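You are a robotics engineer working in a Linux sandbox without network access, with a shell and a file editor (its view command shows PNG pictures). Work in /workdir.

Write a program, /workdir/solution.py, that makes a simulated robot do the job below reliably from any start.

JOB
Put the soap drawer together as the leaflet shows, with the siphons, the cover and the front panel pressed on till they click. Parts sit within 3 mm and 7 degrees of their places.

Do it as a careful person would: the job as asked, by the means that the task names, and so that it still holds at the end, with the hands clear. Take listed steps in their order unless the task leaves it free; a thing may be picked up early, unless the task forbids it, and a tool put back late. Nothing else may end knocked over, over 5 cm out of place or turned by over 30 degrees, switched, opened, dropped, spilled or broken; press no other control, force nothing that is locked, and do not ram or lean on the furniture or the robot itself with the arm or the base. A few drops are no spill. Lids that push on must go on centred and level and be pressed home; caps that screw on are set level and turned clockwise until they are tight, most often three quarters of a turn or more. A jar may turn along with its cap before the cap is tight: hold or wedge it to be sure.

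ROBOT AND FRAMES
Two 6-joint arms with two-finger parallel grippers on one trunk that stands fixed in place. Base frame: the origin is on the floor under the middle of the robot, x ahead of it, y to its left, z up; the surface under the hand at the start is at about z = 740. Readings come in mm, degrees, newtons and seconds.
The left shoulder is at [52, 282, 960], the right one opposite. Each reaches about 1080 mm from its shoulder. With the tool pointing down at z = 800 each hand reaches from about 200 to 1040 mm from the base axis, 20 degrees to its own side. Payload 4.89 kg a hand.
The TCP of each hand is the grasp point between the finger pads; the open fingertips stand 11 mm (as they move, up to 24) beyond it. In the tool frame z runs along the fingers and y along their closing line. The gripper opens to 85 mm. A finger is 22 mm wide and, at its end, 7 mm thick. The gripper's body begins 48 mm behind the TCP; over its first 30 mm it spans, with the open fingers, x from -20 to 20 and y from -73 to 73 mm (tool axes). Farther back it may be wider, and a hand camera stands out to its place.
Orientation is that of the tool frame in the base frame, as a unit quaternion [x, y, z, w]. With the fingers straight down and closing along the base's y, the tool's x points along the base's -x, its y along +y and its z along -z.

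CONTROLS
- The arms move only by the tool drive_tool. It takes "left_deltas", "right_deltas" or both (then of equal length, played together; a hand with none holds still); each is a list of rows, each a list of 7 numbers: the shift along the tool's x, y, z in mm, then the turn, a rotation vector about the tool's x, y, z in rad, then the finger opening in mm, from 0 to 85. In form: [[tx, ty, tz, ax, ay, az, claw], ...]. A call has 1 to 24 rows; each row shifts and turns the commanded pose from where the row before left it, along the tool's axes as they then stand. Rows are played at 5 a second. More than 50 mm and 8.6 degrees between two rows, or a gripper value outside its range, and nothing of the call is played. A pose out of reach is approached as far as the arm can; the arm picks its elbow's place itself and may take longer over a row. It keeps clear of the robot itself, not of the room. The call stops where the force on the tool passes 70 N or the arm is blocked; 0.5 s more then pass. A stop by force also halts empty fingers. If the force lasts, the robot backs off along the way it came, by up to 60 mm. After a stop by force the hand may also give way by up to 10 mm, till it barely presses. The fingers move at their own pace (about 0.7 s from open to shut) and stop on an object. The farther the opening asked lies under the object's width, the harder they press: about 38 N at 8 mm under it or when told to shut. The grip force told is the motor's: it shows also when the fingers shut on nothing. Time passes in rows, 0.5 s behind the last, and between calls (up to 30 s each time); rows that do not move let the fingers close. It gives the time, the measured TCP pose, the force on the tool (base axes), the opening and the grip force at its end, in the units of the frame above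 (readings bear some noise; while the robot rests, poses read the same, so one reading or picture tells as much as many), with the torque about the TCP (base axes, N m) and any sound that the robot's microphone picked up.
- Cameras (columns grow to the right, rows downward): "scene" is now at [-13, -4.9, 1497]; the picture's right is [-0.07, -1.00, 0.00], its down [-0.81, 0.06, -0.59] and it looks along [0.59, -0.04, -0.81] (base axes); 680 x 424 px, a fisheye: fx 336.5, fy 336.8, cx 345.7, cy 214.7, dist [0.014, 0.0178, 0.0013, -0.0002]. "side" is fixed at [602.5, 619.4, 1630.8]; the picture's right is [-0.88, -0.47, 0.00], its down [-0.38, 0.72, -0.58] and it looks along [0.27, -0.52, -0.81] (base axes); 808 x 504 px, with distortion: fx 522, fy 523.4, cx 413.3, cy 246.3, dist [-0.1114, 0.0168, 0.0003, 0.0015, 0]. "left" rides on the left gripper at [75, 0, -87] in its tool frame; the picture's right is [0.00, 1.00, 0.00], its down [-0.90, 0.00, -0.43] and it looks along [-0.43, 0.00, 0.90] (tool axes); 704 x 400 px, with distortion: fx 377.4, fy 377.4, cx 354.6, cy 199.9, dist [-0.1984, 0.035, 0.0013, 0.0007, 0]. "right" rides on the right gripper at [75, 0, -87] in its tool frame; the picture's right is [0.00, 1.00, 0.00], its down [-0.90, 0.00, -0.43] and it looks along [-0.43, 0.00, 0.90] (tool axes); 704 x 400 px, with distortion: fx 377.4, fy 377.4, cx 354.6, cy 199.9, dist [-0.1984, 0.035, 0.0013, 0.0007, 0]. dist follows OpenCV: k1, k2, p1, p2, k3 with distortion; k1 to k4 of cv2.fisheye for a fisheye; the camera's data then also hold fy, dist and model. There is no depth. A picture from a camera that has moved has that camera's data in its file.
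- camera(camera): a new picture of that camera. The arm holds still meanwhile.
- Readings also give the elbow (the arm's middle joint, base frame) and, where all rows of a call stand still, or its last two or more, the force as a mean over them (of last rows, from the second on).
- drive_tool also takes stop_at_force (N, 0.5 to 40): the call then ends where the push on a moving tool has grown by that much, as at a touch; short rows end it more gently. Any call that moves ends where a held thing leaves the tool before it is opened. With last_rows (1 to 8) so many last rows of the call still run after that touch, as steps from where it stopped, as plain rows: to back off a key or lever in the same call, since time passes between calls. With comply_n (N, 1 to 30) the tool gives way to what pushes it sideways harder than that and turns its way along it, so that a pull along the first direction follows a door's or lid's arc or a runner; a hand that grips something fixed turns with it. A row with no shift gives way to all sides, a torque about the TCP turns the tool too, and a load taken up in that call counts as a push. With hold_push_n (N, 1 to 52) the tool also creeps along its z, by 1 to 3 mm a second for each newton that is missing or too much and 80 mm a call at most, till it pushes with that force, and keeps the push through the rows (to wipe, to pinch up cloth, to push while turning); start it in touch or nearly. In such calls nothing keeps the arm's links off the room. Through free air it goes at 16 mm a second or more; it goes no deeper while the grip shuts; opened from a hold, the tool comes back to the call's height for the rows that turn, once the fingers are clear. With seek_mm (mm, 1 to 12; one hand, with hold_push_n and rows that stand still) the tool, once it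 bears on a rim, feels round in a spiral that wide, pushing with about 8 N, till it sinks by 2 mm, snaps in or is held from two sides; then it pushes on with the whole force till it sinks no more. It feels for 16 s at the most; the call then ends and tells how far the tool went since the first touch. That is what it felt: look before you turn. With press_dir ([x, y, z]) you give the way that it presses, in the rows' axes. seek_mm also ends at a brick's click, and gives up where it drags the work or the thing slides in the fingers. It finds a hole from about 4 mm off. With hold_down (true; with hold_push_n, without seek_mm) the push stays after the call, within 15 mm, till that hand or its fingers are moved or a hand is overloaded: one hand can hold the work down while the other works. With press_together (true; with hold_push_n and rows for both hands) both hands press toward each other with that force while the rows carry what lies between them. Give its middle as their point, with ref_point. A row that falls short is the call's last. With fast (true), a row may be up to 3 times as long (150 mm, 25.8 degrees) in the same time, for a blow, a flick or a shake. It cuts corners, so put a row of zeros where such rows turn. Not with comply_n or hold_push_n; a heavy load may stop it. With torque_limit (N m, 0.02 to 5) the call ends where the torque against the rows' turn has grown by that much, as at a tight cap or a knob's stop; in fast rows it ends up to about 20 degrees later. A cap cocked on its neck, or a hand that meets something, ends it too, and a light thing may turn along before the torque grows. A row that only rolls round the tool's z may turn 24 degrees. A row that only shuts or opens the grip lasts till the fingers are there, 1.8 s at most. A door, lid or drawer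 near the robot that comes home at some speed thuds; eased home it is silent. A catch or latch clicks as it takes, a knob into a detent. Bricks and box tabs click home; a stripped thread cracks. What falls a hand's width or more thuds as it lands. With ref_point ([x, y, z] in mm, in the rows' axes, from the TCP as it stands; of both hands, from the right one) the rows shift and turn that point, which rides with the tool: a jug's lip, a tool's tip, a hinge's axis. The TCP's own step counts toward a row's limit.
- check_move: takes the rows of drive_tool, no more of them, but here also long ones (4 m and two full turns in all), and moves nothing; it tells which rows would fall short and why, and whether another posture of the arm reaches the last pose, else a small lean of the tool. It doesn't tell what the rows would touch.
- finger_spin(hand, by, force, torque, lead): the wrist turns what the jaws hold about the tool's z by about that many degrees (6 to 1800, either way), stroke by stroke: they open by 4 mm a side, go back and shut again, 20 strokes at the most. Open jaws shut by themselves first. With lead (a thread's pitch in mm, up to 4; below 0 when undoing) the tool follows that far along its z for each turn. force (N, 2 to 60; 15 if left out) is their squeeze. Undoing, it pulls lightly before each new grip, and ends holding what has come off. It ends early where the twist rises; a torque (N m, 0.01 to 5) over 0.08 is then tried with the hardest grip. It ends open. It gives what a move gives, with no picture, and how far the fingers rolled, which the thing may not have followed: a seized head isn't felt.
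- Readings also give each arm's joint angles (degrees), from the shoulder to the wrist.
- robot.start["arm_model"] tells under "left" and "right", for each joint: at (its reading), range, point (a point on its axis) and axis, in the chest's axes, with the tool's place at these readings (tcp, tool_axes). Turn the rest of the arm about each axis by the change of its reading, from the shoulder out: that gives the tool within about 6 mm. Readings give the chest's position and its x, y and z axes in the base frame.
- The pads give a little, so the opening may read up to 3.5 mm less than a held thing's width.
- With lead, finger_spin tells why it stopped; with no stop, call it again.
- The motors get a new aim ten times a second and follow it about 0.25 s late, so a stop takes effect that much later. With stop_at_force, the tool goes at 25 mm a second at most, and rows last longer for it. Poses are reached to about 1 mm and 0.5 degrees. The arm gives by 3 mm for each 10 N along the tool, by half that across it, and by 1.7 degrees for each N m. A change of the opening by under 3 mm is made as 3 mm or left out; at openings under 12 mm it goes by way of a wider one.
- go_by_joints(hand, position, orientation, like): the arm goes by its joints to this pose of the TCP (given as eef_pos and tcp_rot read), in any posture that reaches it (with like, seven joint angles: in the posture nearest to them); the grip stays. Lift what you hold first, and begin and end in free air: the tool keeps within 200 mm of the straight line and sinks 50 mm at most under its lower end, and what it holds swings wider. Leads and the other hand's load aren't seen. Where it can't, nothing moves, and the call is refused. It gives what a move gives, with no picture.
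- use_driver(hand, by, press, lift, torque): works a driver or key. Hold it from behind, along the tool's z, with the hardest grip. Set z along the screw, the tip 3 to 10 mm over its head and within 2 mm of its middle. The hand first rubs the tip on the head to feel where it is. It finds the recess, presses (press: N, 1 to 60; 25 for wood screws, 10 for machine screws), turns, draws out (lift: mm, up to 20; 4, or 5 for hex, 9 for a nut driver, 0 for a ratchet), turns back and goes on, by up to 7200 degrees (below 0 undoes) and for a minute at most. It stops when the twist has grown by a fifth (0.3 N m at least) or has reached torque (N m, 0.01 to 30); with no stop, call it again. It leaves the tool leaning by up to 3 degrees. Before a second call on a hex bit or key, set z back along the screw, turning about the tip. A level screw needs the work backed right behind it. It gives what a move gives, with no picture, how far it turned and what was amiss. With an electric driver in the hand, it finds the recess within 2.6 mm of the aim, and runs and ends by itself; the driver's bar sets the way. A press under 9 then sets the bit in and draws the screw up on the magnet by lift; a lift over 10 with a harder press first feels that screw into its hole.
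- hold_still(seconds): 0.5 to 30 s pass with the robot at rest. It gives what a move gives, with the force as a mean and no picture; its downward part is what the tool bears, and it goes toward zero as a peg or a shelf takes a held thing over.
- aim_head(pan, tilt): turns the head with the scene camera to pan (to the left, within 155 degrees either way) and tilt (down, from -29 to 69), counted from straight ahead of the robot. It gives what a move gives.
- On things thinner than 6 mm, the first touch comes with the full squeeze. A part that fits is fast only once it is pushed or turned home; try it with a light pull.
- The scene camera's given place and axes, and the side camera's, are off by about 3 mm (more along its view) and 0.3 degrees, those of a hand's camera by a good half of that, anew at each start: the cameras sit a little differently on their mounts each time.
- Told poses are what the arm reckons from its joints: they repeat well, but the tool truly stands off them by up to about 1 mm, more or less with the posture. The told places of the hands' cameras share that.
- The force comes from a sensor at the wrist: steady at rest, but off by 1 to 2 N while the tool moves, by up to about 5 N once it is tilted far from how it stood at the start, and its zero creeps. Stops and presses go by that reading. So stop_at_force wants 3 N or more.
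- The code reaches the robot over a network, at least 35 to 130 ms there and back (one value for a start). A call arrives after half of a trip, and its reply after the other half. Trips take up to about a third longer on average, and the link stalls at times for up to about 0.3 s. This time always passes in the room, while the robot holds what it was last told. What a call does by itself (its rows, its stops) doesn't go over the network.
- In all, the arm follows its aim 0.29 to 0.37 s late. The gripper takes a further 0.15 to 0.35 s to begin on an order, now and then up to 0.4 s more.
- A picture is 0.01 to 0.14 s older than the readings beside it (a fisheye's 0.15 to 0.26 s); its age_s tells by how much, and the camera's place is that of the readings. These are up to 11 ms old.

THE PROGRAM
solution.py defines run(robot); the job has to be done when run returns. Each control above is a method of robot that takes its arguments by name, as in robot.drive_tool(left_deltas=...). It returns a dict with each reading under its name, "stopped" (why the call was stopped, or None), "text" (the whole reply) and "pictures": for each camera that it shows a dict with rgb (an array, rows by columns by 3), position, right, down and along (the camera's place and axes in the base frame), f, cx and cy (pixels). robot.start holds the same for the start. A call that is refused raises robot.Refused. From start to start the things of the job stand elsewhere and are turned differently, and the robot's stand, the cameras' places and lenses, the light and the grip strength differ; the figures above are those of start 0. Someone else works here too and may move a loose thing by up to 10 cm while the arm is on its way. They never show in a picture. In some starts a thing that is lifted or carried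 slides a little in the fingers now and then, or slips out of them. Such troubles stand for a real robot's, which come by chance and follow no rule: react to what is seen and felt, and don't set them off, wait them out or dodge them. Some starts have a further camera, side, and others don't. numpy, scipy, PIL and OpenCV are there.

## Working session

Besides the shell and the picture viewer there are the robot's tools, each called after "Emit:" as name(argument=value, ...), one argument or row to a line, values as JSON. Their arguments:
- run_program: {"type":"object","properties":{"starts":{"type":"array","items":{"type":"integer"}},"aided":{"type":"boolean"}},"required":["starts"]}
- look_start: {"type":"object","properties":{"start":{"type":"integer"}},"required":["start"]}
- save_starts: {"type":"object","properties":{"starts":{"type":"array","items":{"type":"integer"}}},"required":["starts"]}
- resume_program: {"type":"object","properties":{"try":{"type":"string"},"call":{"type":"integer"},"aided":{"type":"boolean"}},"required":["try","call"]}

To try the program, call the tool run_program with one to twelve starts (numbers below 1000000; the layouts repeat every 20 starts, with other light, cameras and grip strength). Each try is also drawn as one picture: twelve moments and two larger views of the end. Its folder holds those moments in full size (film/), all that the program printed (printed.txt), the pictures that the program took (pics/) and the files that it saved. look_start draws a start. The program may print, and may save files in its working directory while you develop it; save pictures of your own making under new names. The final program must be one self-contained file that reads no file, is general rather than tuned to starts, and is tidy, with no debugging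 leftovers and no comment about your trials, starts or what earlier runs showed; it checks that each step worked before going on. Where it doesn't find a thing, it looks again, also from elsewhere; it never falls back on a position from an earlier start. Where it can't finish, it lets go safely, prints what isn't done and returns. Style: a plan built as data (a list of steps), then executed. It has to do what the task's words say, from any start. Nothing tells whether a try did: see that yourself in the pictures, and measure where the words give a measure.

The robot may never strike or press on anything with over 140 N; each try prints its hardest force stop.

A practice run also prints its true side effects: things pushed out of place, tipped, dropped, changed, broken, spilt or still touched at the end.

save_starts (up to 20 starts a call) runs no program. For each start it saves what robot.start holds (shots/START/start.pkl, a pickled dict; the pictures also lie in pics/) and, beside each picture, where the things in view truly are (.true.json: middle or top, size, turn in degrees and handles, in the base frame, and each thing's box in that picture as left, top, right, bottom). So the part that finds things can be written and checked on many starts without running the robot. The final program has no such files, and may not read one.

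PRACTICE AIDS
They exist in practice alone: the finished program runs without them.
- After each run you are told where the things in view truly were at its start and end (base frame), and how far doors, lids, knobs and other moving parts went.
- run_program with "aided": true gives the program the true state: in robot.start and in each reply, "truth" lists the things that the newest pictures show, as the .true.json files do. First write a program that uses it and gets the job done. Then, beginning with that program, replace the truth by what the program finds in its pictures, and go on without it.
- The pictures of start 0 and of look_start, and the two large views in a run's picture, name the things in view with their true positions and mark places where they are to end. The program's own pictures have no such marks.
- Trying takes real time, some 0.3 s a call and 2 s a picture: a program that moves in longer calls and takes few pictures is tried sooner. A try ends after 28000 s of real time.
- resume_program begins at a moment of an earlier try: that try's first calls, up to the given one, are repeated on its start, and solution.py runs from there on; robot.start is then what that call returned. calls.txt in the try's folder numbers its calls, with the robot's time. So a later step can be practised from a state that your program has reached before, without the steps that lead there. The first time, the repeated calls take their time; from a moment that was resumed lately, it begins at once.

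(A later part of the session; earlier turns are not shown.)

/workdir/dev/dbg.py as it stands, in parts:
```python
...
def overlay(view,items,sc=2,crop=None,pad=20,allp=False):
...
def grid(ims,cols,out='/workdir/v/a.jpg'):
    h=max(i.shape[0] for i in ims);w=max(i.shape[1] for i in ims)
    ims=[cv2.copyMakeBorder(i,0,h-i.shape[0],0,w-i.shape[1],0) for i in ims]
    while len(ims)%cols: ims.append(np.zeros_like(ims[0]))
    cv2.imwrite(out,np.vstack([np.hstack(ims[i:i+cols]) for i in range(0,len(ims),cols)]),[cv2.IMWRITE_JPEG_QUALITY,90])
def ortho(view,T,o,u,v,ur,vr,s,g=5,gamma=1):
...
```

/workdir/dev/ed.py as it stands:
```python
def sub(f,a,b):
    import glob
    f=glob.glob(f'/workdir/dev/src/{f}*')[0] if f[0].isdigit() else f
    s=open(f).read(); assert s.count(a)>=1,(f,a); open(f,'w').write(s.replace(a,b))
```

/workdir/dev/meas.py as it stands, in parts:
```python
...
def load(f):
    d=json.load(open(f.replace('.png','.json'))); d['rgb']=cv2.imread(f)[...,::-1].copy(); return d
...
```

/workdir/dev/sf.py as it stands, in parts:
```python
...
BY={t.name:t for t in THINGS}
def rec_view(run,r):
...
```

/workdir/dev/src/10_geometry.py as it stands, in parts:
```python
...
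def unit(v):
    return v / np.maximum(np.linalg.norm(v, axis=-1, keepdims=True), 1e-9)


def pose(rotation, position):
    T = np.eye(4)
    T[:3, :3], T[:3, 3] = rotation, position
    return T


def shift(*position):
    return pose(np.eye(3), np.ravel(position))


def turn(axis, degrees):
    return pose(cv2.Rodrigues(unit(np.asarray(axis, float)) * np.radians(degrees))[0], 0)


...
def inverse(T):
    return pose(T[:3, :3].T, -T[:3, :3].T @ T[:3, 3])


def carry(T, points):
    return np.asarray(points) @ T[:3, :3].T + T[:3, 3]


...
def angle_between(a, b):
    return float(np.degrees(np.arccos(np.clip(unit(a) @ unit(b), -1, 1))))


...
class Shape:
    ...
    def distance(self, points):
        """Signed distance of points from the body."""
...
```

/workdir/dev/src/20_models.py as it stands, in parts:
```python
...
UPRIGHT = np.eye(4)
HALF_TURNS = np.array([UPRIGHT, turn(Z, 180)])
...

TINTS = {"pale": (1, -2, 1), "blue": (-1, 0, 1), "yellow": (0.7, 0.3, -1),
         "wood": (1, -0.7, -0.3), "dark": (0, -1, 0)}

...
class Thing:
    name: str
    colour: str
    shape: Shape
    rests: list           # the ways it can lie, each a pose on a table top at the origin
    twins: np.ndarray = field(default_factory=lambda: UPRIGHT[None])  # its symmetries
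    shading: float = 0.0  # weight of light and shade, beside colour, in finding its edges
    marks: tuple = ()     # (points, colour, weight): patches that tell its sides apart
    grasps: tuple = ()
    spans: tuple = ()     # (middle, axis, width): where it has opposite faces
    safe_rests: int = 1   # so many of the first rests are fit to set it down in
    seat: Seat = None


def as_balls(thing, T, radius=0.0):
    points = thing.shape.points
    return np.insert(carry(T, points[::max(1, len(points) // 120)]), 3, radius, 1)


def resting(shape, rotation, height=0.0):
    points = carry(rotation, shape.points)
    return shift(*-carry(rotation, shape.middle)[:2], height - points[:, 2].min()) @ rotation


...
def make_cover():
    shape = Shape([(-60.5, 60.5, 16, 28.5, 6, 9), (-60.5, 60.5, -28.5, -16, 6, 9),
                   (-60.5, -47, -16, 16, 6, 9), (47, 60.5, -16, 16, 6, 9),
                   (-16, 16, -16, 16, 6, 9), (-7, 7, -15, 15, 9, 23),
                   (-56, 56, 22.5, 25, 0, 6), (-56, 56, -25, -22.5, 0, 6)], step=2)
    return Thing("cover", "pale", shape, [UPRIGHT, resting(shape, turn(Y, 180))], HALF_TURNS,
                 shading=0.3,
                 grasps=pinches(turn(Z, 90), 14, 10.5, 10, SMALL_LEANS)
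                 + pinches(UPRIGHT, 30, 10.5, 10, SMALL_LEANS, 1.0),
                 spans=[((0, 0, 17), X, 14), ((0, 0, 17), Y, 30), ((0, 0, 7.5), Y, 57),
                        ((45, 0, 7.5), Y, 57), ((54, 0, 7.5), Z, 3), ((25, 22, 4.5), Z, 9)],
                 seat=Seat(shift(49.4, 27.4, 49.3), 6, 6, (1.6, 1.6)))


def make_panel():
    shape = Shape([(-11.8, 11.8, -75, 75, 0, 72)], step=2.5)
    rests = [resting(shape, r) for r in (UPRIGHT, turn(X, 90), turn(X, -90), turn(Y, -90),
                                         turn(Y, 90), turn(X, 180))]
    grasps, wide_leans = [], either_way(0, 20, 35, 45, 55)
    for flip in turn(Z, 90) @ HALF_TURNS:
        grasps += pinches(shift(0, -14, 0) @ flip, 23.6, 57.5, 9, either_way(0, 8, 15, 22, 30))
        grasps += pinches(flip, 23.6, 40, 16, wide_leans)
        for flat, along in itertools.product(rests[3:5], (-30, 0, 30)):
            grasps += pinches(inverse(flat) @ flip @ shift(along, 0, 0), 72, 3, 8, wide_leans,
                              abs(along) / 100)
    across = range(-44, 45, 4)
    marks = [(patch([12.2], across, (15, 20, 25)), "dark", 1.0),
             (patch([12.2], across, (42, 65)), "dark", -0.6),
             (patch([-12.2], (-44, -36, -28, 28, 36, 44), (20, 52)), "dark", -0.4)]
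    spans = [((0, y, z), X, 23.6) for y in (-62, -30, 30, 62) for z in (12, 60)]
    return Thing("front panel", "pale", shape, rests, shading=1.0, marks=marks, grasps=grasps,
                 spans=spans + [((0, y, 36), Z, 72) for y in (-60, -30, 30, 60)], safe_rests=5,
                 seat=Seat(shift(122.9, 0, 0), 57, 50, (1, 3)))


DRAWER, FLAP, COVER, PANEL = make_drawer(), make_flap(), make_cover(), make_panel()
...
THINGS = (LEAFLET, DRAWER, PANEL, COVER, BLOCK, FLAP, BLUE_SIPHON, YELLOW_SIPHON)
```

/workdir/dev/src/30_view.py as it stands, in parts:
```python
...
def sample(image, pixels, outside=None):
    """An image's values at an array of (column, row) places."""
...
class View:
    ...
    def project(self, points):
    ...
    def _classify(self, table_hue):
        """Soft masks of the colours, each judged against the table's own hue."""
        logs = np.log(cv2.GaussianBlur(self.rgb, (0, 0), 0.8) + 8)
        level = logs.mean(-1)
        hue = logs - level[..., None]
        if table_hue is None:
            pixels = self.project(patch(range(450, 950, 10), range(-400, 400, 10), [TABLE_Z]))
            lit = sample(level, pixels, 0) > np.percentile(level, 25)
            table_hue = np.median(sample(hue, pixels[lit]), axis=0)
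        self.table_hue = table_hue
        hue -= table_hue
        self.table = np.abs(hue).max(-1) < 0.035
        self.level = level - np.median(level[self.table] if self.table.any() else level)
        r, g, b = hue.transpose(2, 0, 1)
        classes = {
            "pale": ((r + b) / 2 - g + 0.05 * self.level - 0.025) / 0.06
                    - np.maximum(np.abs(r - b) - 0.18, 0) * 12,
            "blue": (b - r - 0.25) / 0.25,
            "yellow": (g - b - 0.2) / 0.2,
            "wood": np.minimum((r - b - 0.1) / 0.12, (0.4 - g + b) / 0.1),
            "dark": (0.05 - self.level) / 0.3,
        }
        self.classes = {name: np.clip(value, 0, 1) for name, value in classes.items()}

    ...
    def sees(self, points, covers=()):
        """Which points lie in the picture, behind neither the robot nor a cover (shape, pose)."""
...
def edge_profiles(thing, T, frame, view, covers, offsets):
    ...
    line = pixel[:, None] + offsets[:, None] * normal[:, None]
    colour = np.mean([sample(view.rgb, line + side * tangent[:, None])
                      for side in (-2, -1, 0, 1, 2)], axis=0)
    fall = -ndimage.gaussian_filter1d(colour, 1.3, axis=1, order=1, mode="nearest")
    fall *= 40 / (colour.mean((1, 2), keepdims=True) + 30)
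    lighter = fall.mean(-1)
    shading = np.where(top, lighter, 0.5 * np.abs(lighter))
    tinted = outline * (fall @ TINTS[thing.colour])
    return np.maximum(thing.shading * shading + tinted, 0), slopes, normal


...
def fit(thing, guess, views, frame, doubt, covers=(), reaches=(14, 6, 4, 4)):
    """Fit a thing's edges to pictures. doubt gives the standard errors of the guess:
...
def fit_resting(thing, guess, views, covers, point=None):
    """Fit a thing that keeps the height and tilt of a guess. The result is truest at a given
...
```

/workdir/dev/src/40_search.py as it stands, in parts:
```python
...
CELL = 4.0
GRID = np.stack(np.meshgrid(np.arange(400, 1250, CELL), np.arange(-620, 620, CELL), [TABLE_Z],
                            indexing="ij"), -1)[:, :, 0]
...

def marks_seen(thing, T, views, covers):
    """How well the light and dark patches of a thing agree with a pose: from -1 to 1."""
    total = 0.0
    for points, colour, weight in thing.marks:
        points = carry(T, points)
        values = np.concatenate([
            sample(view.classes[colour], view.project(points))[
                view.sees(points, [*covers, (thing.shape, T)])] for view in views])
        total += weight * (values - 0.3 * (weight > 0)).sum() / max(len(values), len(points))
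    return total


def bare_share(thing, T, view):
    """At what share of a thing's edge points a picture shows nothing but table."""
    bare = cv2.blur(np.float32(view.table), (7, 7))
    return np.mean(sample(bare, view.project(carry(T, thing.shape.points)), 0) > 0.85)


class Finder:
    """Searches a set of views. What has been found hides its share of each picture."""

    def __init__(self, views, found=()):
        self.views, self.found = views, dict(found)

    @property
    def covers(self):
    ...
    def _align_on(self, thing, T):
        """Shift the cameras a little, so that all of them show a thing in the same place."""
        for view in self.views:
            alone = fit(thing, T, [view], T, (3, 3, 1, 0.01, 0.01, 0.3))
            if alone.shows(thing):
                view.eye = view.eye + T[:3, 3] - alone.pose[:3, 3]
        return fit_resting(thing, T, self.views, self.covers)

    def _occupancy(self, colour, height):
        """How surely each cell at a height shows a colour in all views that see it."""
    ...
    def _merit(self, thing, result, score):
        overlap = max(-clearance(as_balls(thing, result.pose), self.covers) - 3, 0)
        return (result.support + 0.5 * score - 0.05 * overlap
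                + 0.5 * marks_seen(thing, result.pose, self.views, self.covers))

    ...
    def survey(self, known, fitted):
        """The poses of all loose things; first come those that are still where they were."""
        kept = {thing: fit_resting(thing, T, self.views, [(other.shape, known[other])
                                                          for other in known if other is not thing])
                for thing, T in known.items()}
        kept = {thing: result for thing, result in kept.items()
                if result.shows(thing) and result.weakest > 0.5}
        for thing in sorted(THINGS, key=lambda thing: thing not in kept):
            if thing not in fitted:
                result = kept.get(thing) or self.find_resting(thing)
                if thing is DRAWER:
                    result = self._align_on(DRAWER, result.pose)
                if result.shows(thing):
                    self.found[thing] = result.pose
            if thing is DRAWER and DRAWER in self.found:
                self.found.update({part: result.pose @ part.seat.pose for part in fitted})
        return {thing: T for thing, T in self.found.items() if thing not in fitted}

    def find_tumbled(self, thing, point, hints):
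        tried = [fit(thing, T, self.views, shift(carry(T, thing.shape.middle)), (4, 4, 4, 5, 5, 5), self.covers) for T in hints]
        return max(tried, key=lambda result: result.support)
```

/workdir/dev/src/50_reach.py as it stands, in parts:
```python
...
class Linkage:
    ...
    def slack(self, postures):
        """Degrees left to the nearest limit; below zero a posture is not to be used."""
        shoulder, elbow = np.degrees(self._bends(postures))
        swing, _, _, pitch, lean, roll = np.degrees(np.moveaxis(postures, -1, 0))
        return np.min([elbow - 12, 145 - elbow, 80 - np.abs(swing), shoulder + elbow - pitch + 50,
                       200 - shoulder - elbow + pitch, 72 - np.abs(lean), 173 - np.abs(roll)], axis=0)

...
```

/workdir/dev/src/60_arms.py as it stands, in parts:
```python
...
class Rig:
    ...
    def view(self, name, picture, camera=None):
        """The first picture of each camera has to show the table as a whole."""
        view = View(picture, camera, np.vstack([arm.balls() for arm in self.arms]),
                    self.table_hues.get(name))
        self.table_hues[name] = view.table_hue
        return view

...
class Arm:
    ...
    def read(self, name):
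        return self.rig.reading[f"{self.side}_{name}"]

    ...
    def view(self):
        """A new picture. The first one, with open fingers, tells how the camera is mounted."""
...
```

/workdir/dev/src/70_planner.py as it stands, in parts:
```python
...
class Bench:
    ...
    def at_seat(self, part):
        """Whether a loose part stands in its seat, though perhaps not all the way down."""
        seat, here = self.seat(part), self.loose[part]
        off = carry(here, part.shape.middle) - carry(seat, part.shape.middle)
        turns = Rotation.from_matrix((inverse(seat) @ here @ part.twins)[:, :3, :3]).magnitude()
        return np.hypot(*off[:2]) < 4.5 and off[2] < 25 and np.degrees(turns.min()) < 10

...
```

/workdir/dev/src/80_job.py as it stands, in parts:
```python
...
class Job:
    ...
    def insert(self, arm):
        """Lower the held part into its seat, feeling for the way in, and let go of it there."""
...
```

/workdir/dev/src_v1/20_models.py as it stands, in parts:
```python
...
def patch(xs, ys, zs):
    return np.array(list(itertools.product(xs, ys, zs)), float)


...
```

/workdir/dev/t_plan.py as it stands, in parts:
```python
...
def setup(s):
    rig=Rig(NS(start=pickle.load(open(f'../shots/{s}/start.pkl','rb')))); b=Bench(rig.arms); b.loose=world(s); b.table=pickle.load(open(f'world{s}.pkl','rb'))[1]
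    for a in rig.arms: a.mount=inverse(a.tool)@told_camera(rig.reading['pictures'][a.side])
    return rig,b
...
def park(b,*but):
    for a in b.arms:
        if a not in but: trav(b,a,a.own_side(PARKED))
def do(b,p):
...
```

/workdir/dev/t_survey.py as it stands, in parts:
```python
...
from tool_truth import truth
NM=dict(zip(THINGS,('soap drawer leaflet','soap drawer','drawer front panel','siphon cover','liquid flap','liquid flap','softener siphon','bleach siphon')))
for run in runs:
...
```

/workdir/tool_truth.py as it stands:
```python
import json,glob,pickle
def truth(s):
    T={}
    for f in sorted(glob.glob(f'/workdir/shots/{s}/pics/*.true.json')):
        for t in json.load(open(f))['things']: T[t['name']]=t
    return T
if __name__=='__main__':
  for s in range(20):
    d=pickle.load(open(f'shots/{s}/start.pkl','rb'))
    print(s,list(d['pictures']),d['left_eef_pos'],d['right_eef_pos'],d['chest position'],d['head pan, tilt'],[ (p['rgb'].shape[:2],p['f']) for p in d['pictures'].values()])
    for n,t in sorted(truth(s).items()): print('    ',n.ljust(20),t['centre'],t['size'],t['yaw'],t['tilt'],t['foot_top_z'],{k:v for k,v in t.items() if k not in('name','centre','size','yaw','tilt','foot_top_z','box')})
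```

View /workdir/v/a.jpg

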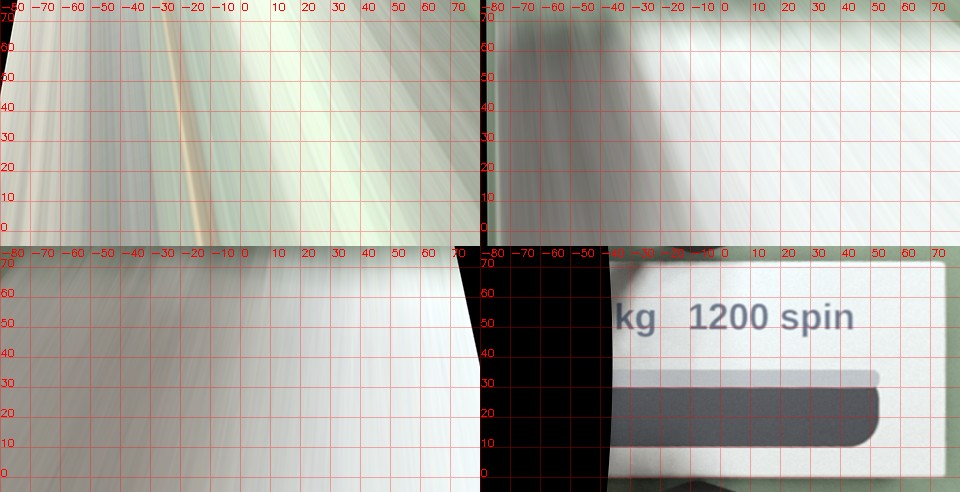

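```bash
cd /workdir/dev && python3 - <<'EOF'
from ed import sub
sub('70','if slack.min() > -4 and','if slack.min() > min(slack[0], 0) - 4 and')
EOF
cat > /tmp/t2.py <<'EOF'
import sys; sys.argv=sys.argv[:1]; __name__='x'; exec(open('sf.py').read())
run='012_start40'; ims=[]
e=[e for e in pickle.load(open(f'../runs/{run}/ex.pkl','rb')) if e['thing']=='front panel'][0]; T=e['hints'][0]
V=[rec_view(run,r) for r in e['views']]; T=fit(PANEL,T,V,T,(3,3,3,2,2,2)).pose
V.sort(key=lambda v:unit(carry(inverse(T),v.eye)-[0,0,36])[0])
for v in V[:2]: ims.append(ortho(v,T,[-11.8,0,0],Y,Z,(-80,80),(-5,77),3,10))
grid(ims,2)
ims=[]
for f in sorted(glob.glob('../runs/01[45]*/ex.pkl')):
    run=f.split('/')[2]
    for e in pickle.load(open(f,'rb')):
        r=min(e['views'],key=lambda r:r['axes'][2,2]); v=rec_view(run,r); c=v.project(np.array(e['truth']['centre']))
        im=cv2.getRectSubPix(v.rgb[...,::-1].astype(np.uint8),(220,190),tuple(map(float,c))); cv2.putText(im,f"{run[-2:]} {e['thing'][:4]} t{e['truth']['tilt']} n{len(e['views'])}",(2,12),0,.45,(0,0,255),1); ims.append(im)
grid(ims,7,'../v/b.jpg')
EOF
python3 /tmp/t2.py
```

```text
(no output)
```

View /workdir/v/a.jpg

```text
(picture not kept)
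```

View /workdir/v/b.jpg

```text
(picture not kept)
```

```bash
cd /workdir/dev && cat > /tmp/t2.py <<'EOF'
import sys; sys.argv=sys.argv[:1]; __name__='x'; exec(open('sf.py').read())
ims=[]
for f in sorted(glob.glob('../runs/01[45]*/ex.pkl')):
    run=f.split('/')[2]
    for e in pickle.load(open(f,'rb')):
        if e['thing']!='cover': continue
        r=min(e['views'],key=lambda r:r['axes'][2,2]); v=rec_view(run,r); c=v.project(np.array(e['truth']['centre']))
        L=np.log(cv2.GaussianBlur(v.rgb,(0,0),1.5)+8); h=L[...,2]-L[...,0]; th=v.table_hue[2]-v.table_hue[0]
        D=e['found']['drawer']; p=DRAWER.shape.points; p=carry(D,p[p[:,2]>54]); p=p[v.sees(p)]; dh=np.median(sample(h,v.project(p)))
        im=cv2.getRectSubPix(np.uint8(np.clip(128+(h-th)*600,0,255)),(260,220),tuple(map(float,c))); im=cv2.applyColorMap(im,cv2.COLORMAP_JET)
        cv2.putText(im,f"{run[-2:]} tab{th:.2f} dr{dh-th:.2f} c{sample(h,c[None])[0]-th:.2f}",(2,12),0,.45,(0,0,0),1); ims.append(im)
grid(ims,4,'../v/b.jpg')
EOF
python3 /tmp/t2.py
```

```text
(no output)
```

View /workdir/v/b.jpg

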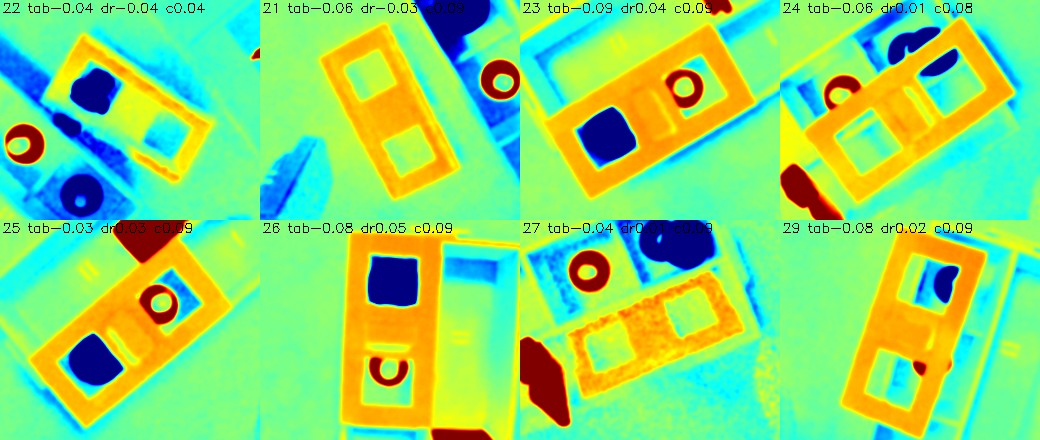

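```bash
cd /workdir/dev && python3 - <<'EOF'
from ed import sub
sub('20','''TINTS = {"pale": (1, -2, 1), "blue": (-1, 0, 1), "yellow": (0.7, 0.3, -1),
         "wood"''','''TINTS = {"pale": (1, -2, 1), "grey": (-1, -1, 2), "blue": (-1, 0, 1), "yellow": (0.7, 0.3, -1),
         "wood"''')
sub('20','''    return Thing("cover", "pale", shape, [UPRIGHT, resting(shape, turn(Y, 180))], HALF_TURNS,
                 shading=0.3,
''','''    return Thing("cover", "grey", shape, [UPRIGHT, resting(shape, turn(Y, 180))], HALF_TURNS,
''')
sub('30','''            "blue": (b''','''            "grey": np.min([b - r - 0.035, (0.25 - b + r) / 2, b - g - 0.08], axis=0) / 0.035,
            "blue": (b''')
sub('30','''            "dark": (0.05 - self.level) / 0.3,
''','')
sub('20','# (points, colour, weight): patches that tell its sides apart','# (side, dark points, light points, contrast): they tell its sides apart')
s=open('src/20_models.py').read(); i=s.index('    marks = [('); j=s.index('    spans = [((0, y, z)')
open('src/20_models.py','w').write(s[:i]+'''    round_groove = [patch([-12.2], (-44, -36, -28, 28, 36, 44), (15, 25)),
                    patch([-12.2], (-10, 0, 10), (55, 62, 68))]
    marks = [(X, patch([12.2], across, (15, 20, 25)), patch([12.2], across, (42, 65)), 0.6),
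             (-X, patch([-12.2], range(-13, 14, 2), (5, 12, 19)), np.vstack(round_groove), 0.3)]
'''+s[j:])
s=open('src/40_search.py').read(); i=s.index('def marks_seen'); j=s.index('def bare_share')
s=s[:i]+'''def marks_seen(thing, T, views, covers):
    """How well the light and dark patches of a thing agree with a pose: from -1 to 1."""
    total, weights = 0.0, 0.03
    for (side, *patches, contrast), view in itertools.product(thing.marks, views):
        facing = unit(carry(inverse(T), view.eye) - patches[0].mean(0)) @ side
        dark, light = (sample(view.level, view.project(points))[view.sees(points, covers)]
                       for points in (carry(T, each) for each in patches))
        if facing > 0.2 and min(len(dark), len(light)) > 10:
            total += facing ** 2 * np.clip(2 * (light.mean() - dark.mean()) / contrast - 0.6, -1, 1)
            weights += facing ** 2
    return total / weights


def diverse(thing, poses, count):
    """The first poses of a list that each differ clearly from those before them."""
    corners = thing.shape.middle + np.vstack([np.diag(thing.shape.half_size), 0 * Z])
    marks = np.insert(corners, 3, 1, 1) @ np.swapaxes(poses[:, None] @ thing.twins, -1, -2)
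    chosen, left = [], np.arange(len(poses))
    while len(left) and len(chosen) < count:
        chosen.append(left[0])
        left = left[np.linalg.norm(marks[left] - marks[left[0], 0], axis=-1).max(-1).min(-1) > 7]
    return chosen


'''+s[j:]
s=s[:s.index('    def find_tumbled')]+'''    def _relief(self):
        """The height of what has been found, over cells half as wide as those of the grid."""
        relief = np.zeros(2 * np.array(GRID.shape[:2]), np.float32)
        for shape, T in self.covers:
            points = carry(T, shape.points) - GRID[0, 0]
            cells = np.clip(np.rint(2 * points[:, :2] / CELL), 0, np.subtract(relief.shape, 1))
            np.maximum.at(relief, tuple(cells.astype(int).T), points[:, 2])
        return cv2.morphologyEx(relief, cv2.MORPH_CLOSE, np.ones((3, 3), np.uint8))

    def find_tumbled(self, thing, point, hints):
        """The likeliest fit of a thing that lies anyhow near a point, even in or on the drawer.
        Many random poses are set onto what is beneath them and bred by their probes' score."""
        shape, random, relief = thing.shape, np.random.default_rng(0), self._relief()
        volume = np.dstack([self._occupancy(thing.colour, height)
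                            for height in np.arange(0, 70 + shape.radius, CELL)])
        cloud = shape.middle + random.uniform(-1, 1, (20000, 3)) * (shape.half_size + 12)
        away = shape.distance(cloud)
        probe = np.vstack([cloud[(away < 0) & (away > -3)][:90], cloud[(away > 3) & (away < 10)][:90]])
        weights = np.repeat([1 / 90, -0.8 / 90], 90)
        feelers = as_balls(thing, UPRIGHT)[:, :3]

        def read(grid, cells):
            return grid.ravel()[np.ravel_multi_index(np.moveaxis(np.int32(cells + 0.5), -1, 0),
                                                     grid.shape, mode="clip")]

        def settle(turns, middles):
            axes = turns.inv().as_matrix()
            under = (feelers - shape.middle) @ axes + middles[:, None] - GRID[0, 0]
            middles[:, 2] += (read(relief, 2 * under[..., :2] / CELL) - under[..., 2]).max(1) + 1
            cells = ((probe - shape.middle) @ axes + middles[:, None] - GRID[0, 0]) / CELL
            return read(volume, cells) @ weights

        near = np.linalg.norm((GRID - point)[..., :2], axis=-1) < 160
        odds = ndimage.gaussian_filter((volume ** 4).sum(-1), shape.radius / CELL / 3)[near] + 1e-6
        middles = random.choice(GRID[near], 30000, p=odds / odds.sum())
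        turns = Rotation.from_quat(random.normal(size=(len(middles), 4)))
        scores = settle(turns, middles)
        for count, stride in np.geomspace((8000, 7), (400, 0.7), 90):
            best = np.argsort(-scores)[:int(count)]
            turns, middles, scores = turns[best], middles[best], scores[best]
            new_turns = Rotation.from_rotvec(random.normal(0, 1.5 * stride / shape.radius,
                                                           middles.shape)) * turns
            new_middles = random.normal(middles, stride)
            new_scores = settle(new_turns, new_middles)
            better = new_scores > scores
            turns = Rotation.from_quat(np.where(better[:, None], new_turns.as_quat(), turns.as_quat()))
            middles[better], scores[better] = new_middles[better], new_scores[better]
        order = np.argsort(-scores)
        poses = np.array([pose(turns[i].as_matrix(), middles[i]) @ shift(-shape.middle) for i in order])
        tried = []
        for guess in (*hints, *poses[diverse(thing, poses, 12)]):
            for _ in range(2):
                result = fit(thing, guess, self.views, shift(carry(guess, shape.middle)),
                             np.repeat([3, 200 / shape.radius], 3), self.covers)
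                guess = result.pose
            score = read(volume, (carry(guess, probe) - GRID[0, 0]) / CELL) @ weights
            tried.append((self._merit(thing, result, score), result))
        self.tried = tried
        return max(tried, key=lambda each: each[0])[1]
'''
open('src/40_search.py','w').write(s)
EOF
cat > t_tumb.py <<'EOF'
import sys,time; sys.argv,runs=sys.argv[:1],sys.argv[1:]
__name__='x'; exec(open('sf.py').read())
ims=[]
for run in runs:
    run,*only=run.rstrip('/').split('/')[-1].split(':')
    for n,e in enumerate(pickle.load(open(f'../runs/{run}/ex.pkl','rb'))):
        if only and str(n) not in only: continue
        t0=time.time(); th=BY[e['thing']]; V=[rec_view(run,r) for r in e['views']]; fd=Finder(V,{BY[k]:T for k,T in e['found'].items()})
        q=fd.find_tumbled(th,e['point'],e['hints']); m=carry(q.pose,th.shape.middle); tr=e['truth'] or dict(centre=m,tilt=0); k=int(np.argmax([t[0] for t in fd.tried]))
        other=[t[0] for t in fd.tried if len(diverse(th,np.array([q.pose,t[1].pose]),2))==2]
        print(run[-2:],n,th.name[:4],f"u{q.support:.2f}/{q.weakest:.2f} e{np.linalg.norm(m-tr['centre']):.0f} t{angle_between(q.pose[:3,2],Z):.0f}/{tr['tilt']} k{k-len(e['hints'])} m{fd.tried[k][0]:.2f} 2nd{max(other,default=0):.2f} hits{len(fd.tried)-len(other)}/{len(fd.tried)} {time.time()-t0:.0f}s",flush=True)
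        ims.append(overlay(min(V,key=lambda v:v.axes[2,2]),[(th.shape,q.pose)],1,crop=(220,190)))
grid(ims,7,f"../v/t{runs[0].rstrip('/')[-2:]}.jpg")
EOF
export OMP_NUM_THREADS=1 OPENBLAS_NUM_THREADS=1; ls -d ../runs/01[45]_* | xargs -n 5 -P 2 python3 t_tumb.py 2>&1 | sort -k3,3 -k1,1
```

```text
21 2 cove u0.87/0.86 e4 t179/180 k0 m1.05 2nd1.02 hits8/14 12s
22 2 cove u0.31/0.26 e37 t58/168 k8 m0.42 2nd0.40 hits4/14 11s
23 2 cove u0.77/0.75 e3 t0/0 k9 m0.97 2nd0.94 hits6/14 13s
24 2 cove u0.83/0.81 e3 t3/3 k5 m0.96 2nd0.91 hits9/14 14s
25 2 cove u0.81/0.78 e3 t0/0 k1 m1.10 2nd1.01 hits8/14 14s
26 2 cove u0.82/0.78 e3 t0/0 k-2 m1.11 2nd0.98 hits8/14 12s
27 2 cove u0.63/0.58 e2 t139/145 k0 m0.66 2nd0.49 hits1/14 11s
29 2 cove u0.84/0.75 e2 t12/12 k6 m1.12 2nd1.10 hits8/14 12s
21 0 flap u0.64/0.52 e3 t66/65 k0 m0.80 2nd0.53 hits3/14 9s
22 0 flap u0.63/0.58 e3 t59/59 k0 m0.80 2nd0.51 hits5/14 10s
23 0 flap u0.87/0.81 e1 t1/0 k10 m1.08 2nd0.49 hits3/14 9s
24 0 flap u0.70/0.58 e3 t57/57 k0 m0.93 2nd0.59 hits2/14 11s
25 0 flap u0.62/0.55 e2 t59/59 k4 m0.79 2nd0.55 hits1/14 10s
26 0 flap u0.68/0.58 e3 t1/0 k-1 m0.85 2nd0.39 hits1/14 10s
27 0 flap u0.68/0.64 e3 t59/59 k3 m1.02 2nd0.66 hits4/14 9s
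29 0 flap u0.75/0.65 e1 t1/0 k11 m0.92 2nd0.55 hits7/14 9s
31 0 flap u0.68/0.59 e3 t1/0 k-1 m0.84 2nd0.39 hits1/14 11s
21 1 yell u0.80/0.73 e3 t0/0 k-1 m1.10 2nd0.80 hits2/14 8s
22 1 yell u0.83/0.76 e3 t76/76 k6 m1.23 2nd0.65 hits5/11 8s
23 1 yell u0.77/0.75 e3 t1/0 k-1 m1.05 2nd0.78 hits1/14 9s
24 1 yell u0.77/0.72 e4 t9/10 k10 m0.89 2nd0.59 hits3/14 9s
25 1 yell u0.74/0.63 e3 t1/0 k-1 m1.02 2nd0.70 hits4/14 9s
26 1 yell u0.83/0.79 e3 t1/0 k-1 m1.05 2nd0.65 hits2/14 8s
27 1 yell u0.90/0.86 e2 t16/17 k2 m1.20 2nd0.53 hits8/14 8s
29 1 yell u0.92/0.88 e3 t120/119 k0 m1.35 2nd0.13 hits1/3 6s
```

```bash
cd /workdir/dev && python3 - <<'EOF'
from ed import sub
sub('30','np.maximum(thing.shading * shading + tinted, 0)','np.maximum(thing.shading * np.maximum(shading, 0) + tinted, 0)')
sub('20','''turn(Y, 180))], HALF_TURNS,
''','''turn(Y, 180))], HALF_TURNS,
                 shading=0.5,
''')
sub('40','''        shape, random, relief = thing''','''        self._align_on(DRAWER, self.found[DRAWER])
        shape, random, relief = thing''')
sub('40','''        return fit_resting(thing, T, self.views, self.covers)
''','')
sub('40','''                    result = self._align_on(DRAWER, result.pose)
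''','''                    self._align_on(DRAWER, result.pose)
                    result = fit_resting(DRAWER, result.pose, self.views, self.covers)
''')
sub('t_tumb.py',"        ims.append(","        pickle.dump((e['thing'],q.pose,e['found']),open(f'/tmp/tum_{run}_{n}.pkl','wb'))\n        ims.append(")
EOF
cat > t_grasp.py <<'EOF'
import sys; A=sys.argv[1:]; __name__='x'; exec(open('t_plan.py').read()); BY={t.name:t for t in THINGS}
for f in A:
    n,T,W=pickle.load(open(f,'rb')); s=int(f.split('start')[1].split('_')[0]); rig,b=setup(s%20); p=BY[n]; b.loose={BY[k]:v for k,v in W.items()}; b.loose[p]=T; park(b); t0=time.time(); b.setbacks=1
    print(n[:4],s,'tilt %.0f'%angle_between(T[:3,2],Z),end=': ')
    if b.at_seat(p): print('AT SEAT'); continue
    try: do(b,p)
    except Mishap as e: print('FAIL',e,end='')
    print(' %.0fs'%(time.time()-t0),flush=True)
EOF
export OMP_NUM_THREADS=1 OPENBLAS_NUM_THREADS=1; ls -d ../runs/01[45]_* | xargs -n 5 -P 2 python3 t_tumb.py 2>&1 | sort -k3,3 -k1,1 | cut -c1-70| grep -v yell; ls /tmp/tum_* | xargs -n 13 -P 2 python3 t_grasp.py | sort
```

```text
21 2 cove u0.84/0.83 e2 t178/180 k3 m1.02 2nd1.00 hits7/14 16s
22 2 cove u0.51/0.48 e84 t0/168 k-1 m0.51 2nd0.47 hits1/14 15s
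23 2 cove u0.75/0.68 e1 t1/0 k3 m0.93 2nd0.72 hits3/14 16s
24 2 cove u0.88/0.86 e3 t3/3 k-2 m1.02 2nd0.74 hits8/14 15s
25 2 cove u0.76/0.66 e1 t0/0 k9 m1.07 2nd0.76 hits7/14 16s
26 2 cove u0.73/0.70 e1 t0/0 k0 m1.02 2nd0.72 hits8/14 16s
27 2 cove u0.60/0.56 e8 t40/145 k5 m0.67 2nd0.56 hits1/14 14s
29 2 cove u0.81/0.78 e1 t12/12 k3 m1.10 2nd0.83 hits7/14 16s
21 0 flap u0.80/0.78 e2 t65/65 k0 m0.96 2nd0.61 hits5/14 10s
22 0 flap u0.75/0.72 e2 t59/59 k0 m0.95 2nd0.58 hits2/14 11s
23 0 flap u0.86/0.80 e1 t1/0 k-1 m1.13 2nd0.50 hits3/14 10s
24 0 flap u0.82/0.79 e3 t57/57 k0 m1.02 2nd0.60 hits4/14 10s
25 0 flap u0.75/0.73 e2 t58/59 k3 m1.06 2nd0.74 hits3/14 10s
26 0 flap u0.82/0.80 e2 t2/0 k-1 m0.99 2nd0.43 hits2/14 11s
27 0 flap u0.73/0.69 e1 t59/59 k10 m1.01 2nd0.68 hits7/14 10s
29 0 flap u0.83/0.79 e2 t1/0 k-2 m1.01 2nd0.46 hits6/14 10s
31 0 flap u0.77/0.74 e3 t0/0 k-1 m0.94 2nd0.42 hits1/14 11s
cove 21 tilt 178: r57*/165/15:79 TIP121  2s
cove 22 tilt 0: AT SEAT
cove 23 tilt 1: AT SEAT
cove 24 tilt 3: r14/0/3:1  0s
cove 25 tilt 0: AT SEAT
cove 26 tilt 0: AT SEAT
cove 27 tilt 40: l14/30/10:8 r14/0/0:0  1s
cove 29 tilt 12: r14/0/12:2  0s
flap 21 tilt 65: l4*/60/20:55 TIP102  6s
flap 22 tilt 59: l12/8/51:7  0s
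flap 23 tilt 1: AT SEAT
flap 24 tilt 57: r4*/45/14:53 TIP91  4s
flap 25 tilt 58: l50*/60/2:57 TIP110  2s
flap 26 tilt 2: AT SEAT
flap 27 tilt 59: l12/8/51:8  1s
flap 29 tilt 1: r12/0/1:0  0s
flap 31 tilt 0: AT SEAT
yell 21 tilt 0: AT SEAT
yell 22 tilt 75: r14/90/15:15 r14/38/37:9 r14/0/0:2  11s
yell 23 tilt 1: AT SEAT
yell 24 tilt 9: r14*/30/25:38 r14/0/0:2  15s
yell 25 tilt 0: AT SEAT
yell 26 tilt 0: AT SEAT
yell 27 tilt 16: r14*/30/19:39 r14/0/0:2  14s
yell 29 tilt 120: r18/90/30:17 r14/45/30:9 l14/0/0:2  13s
```

```bash
cd /workdir; ls; ls dev dev/src; wc -l dev/src/*; ls runs | tail -30
```

```text
dev
pics
runs
shots
solution.py
start0
tool_truth.py
v
dev:
base0.py
build.py
cal.py
dbg.py
devlog.py
df.py
e1.py
e2.py
e3.py
e4.py
e5.py
ed.py
geo5.py
geo6.py
he.py
he2.py
he3.py
ih.py
ins.py
lg.sh
meas.py
mont.py
sf.py
src
src_v1
t_cam.py
t_col.py
t_find.py
t_fing.py
t_fing2.py
t_geo.py
t_geo2.py
t_geo3.py
t_geo4.py
t_grasp.py
t_held.py
t_plan.py
t_rest.py
t_shift.py
t_survey.py
t_tumb.py
world0.pkl
world1.pkl
world10.pkl
world11.pkl
world12.pkl
world13.pkl
world14.pkl
world15.pkl
world16.pkl
world17.pkl
world18.pkl
world19.pkl
world2.pkl
world3.pkl
world4.pkl
world5.pkl
world6.pkl
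world7.pkl
world8.pkl
world9.pkl

dev/src:
10_geometry.py
20_models.py
30_view.py
40_search.py
50_reach.py
60_arms.py
70_planner.py
80_job.py
  191 dev/src/10_geometry.py
  203 dev/src/20_models.py
  202 dev/src/30_view.py
  228 dev/src/40_search.py
   76 dev/src/50_reach.py
  138 dev/src/60_arms.py
  286 dev/src/70_planner.py
  327 dev/src/80_job.py
 1651 total
009_start47
009_start49
009_start50
009_start51
010_start41
010_start46
010_start49
011_start25
012_start40
012_start46
012_start49
013_start21
013_start22
013_start23
013_start24
013_start25
013_start26
013_start27
013_start29
013_start31
013_start32
014_start22
015_start21
015_start23
015_start24
015_start25
015_start26
015_start27
015_start29
015_start31
```

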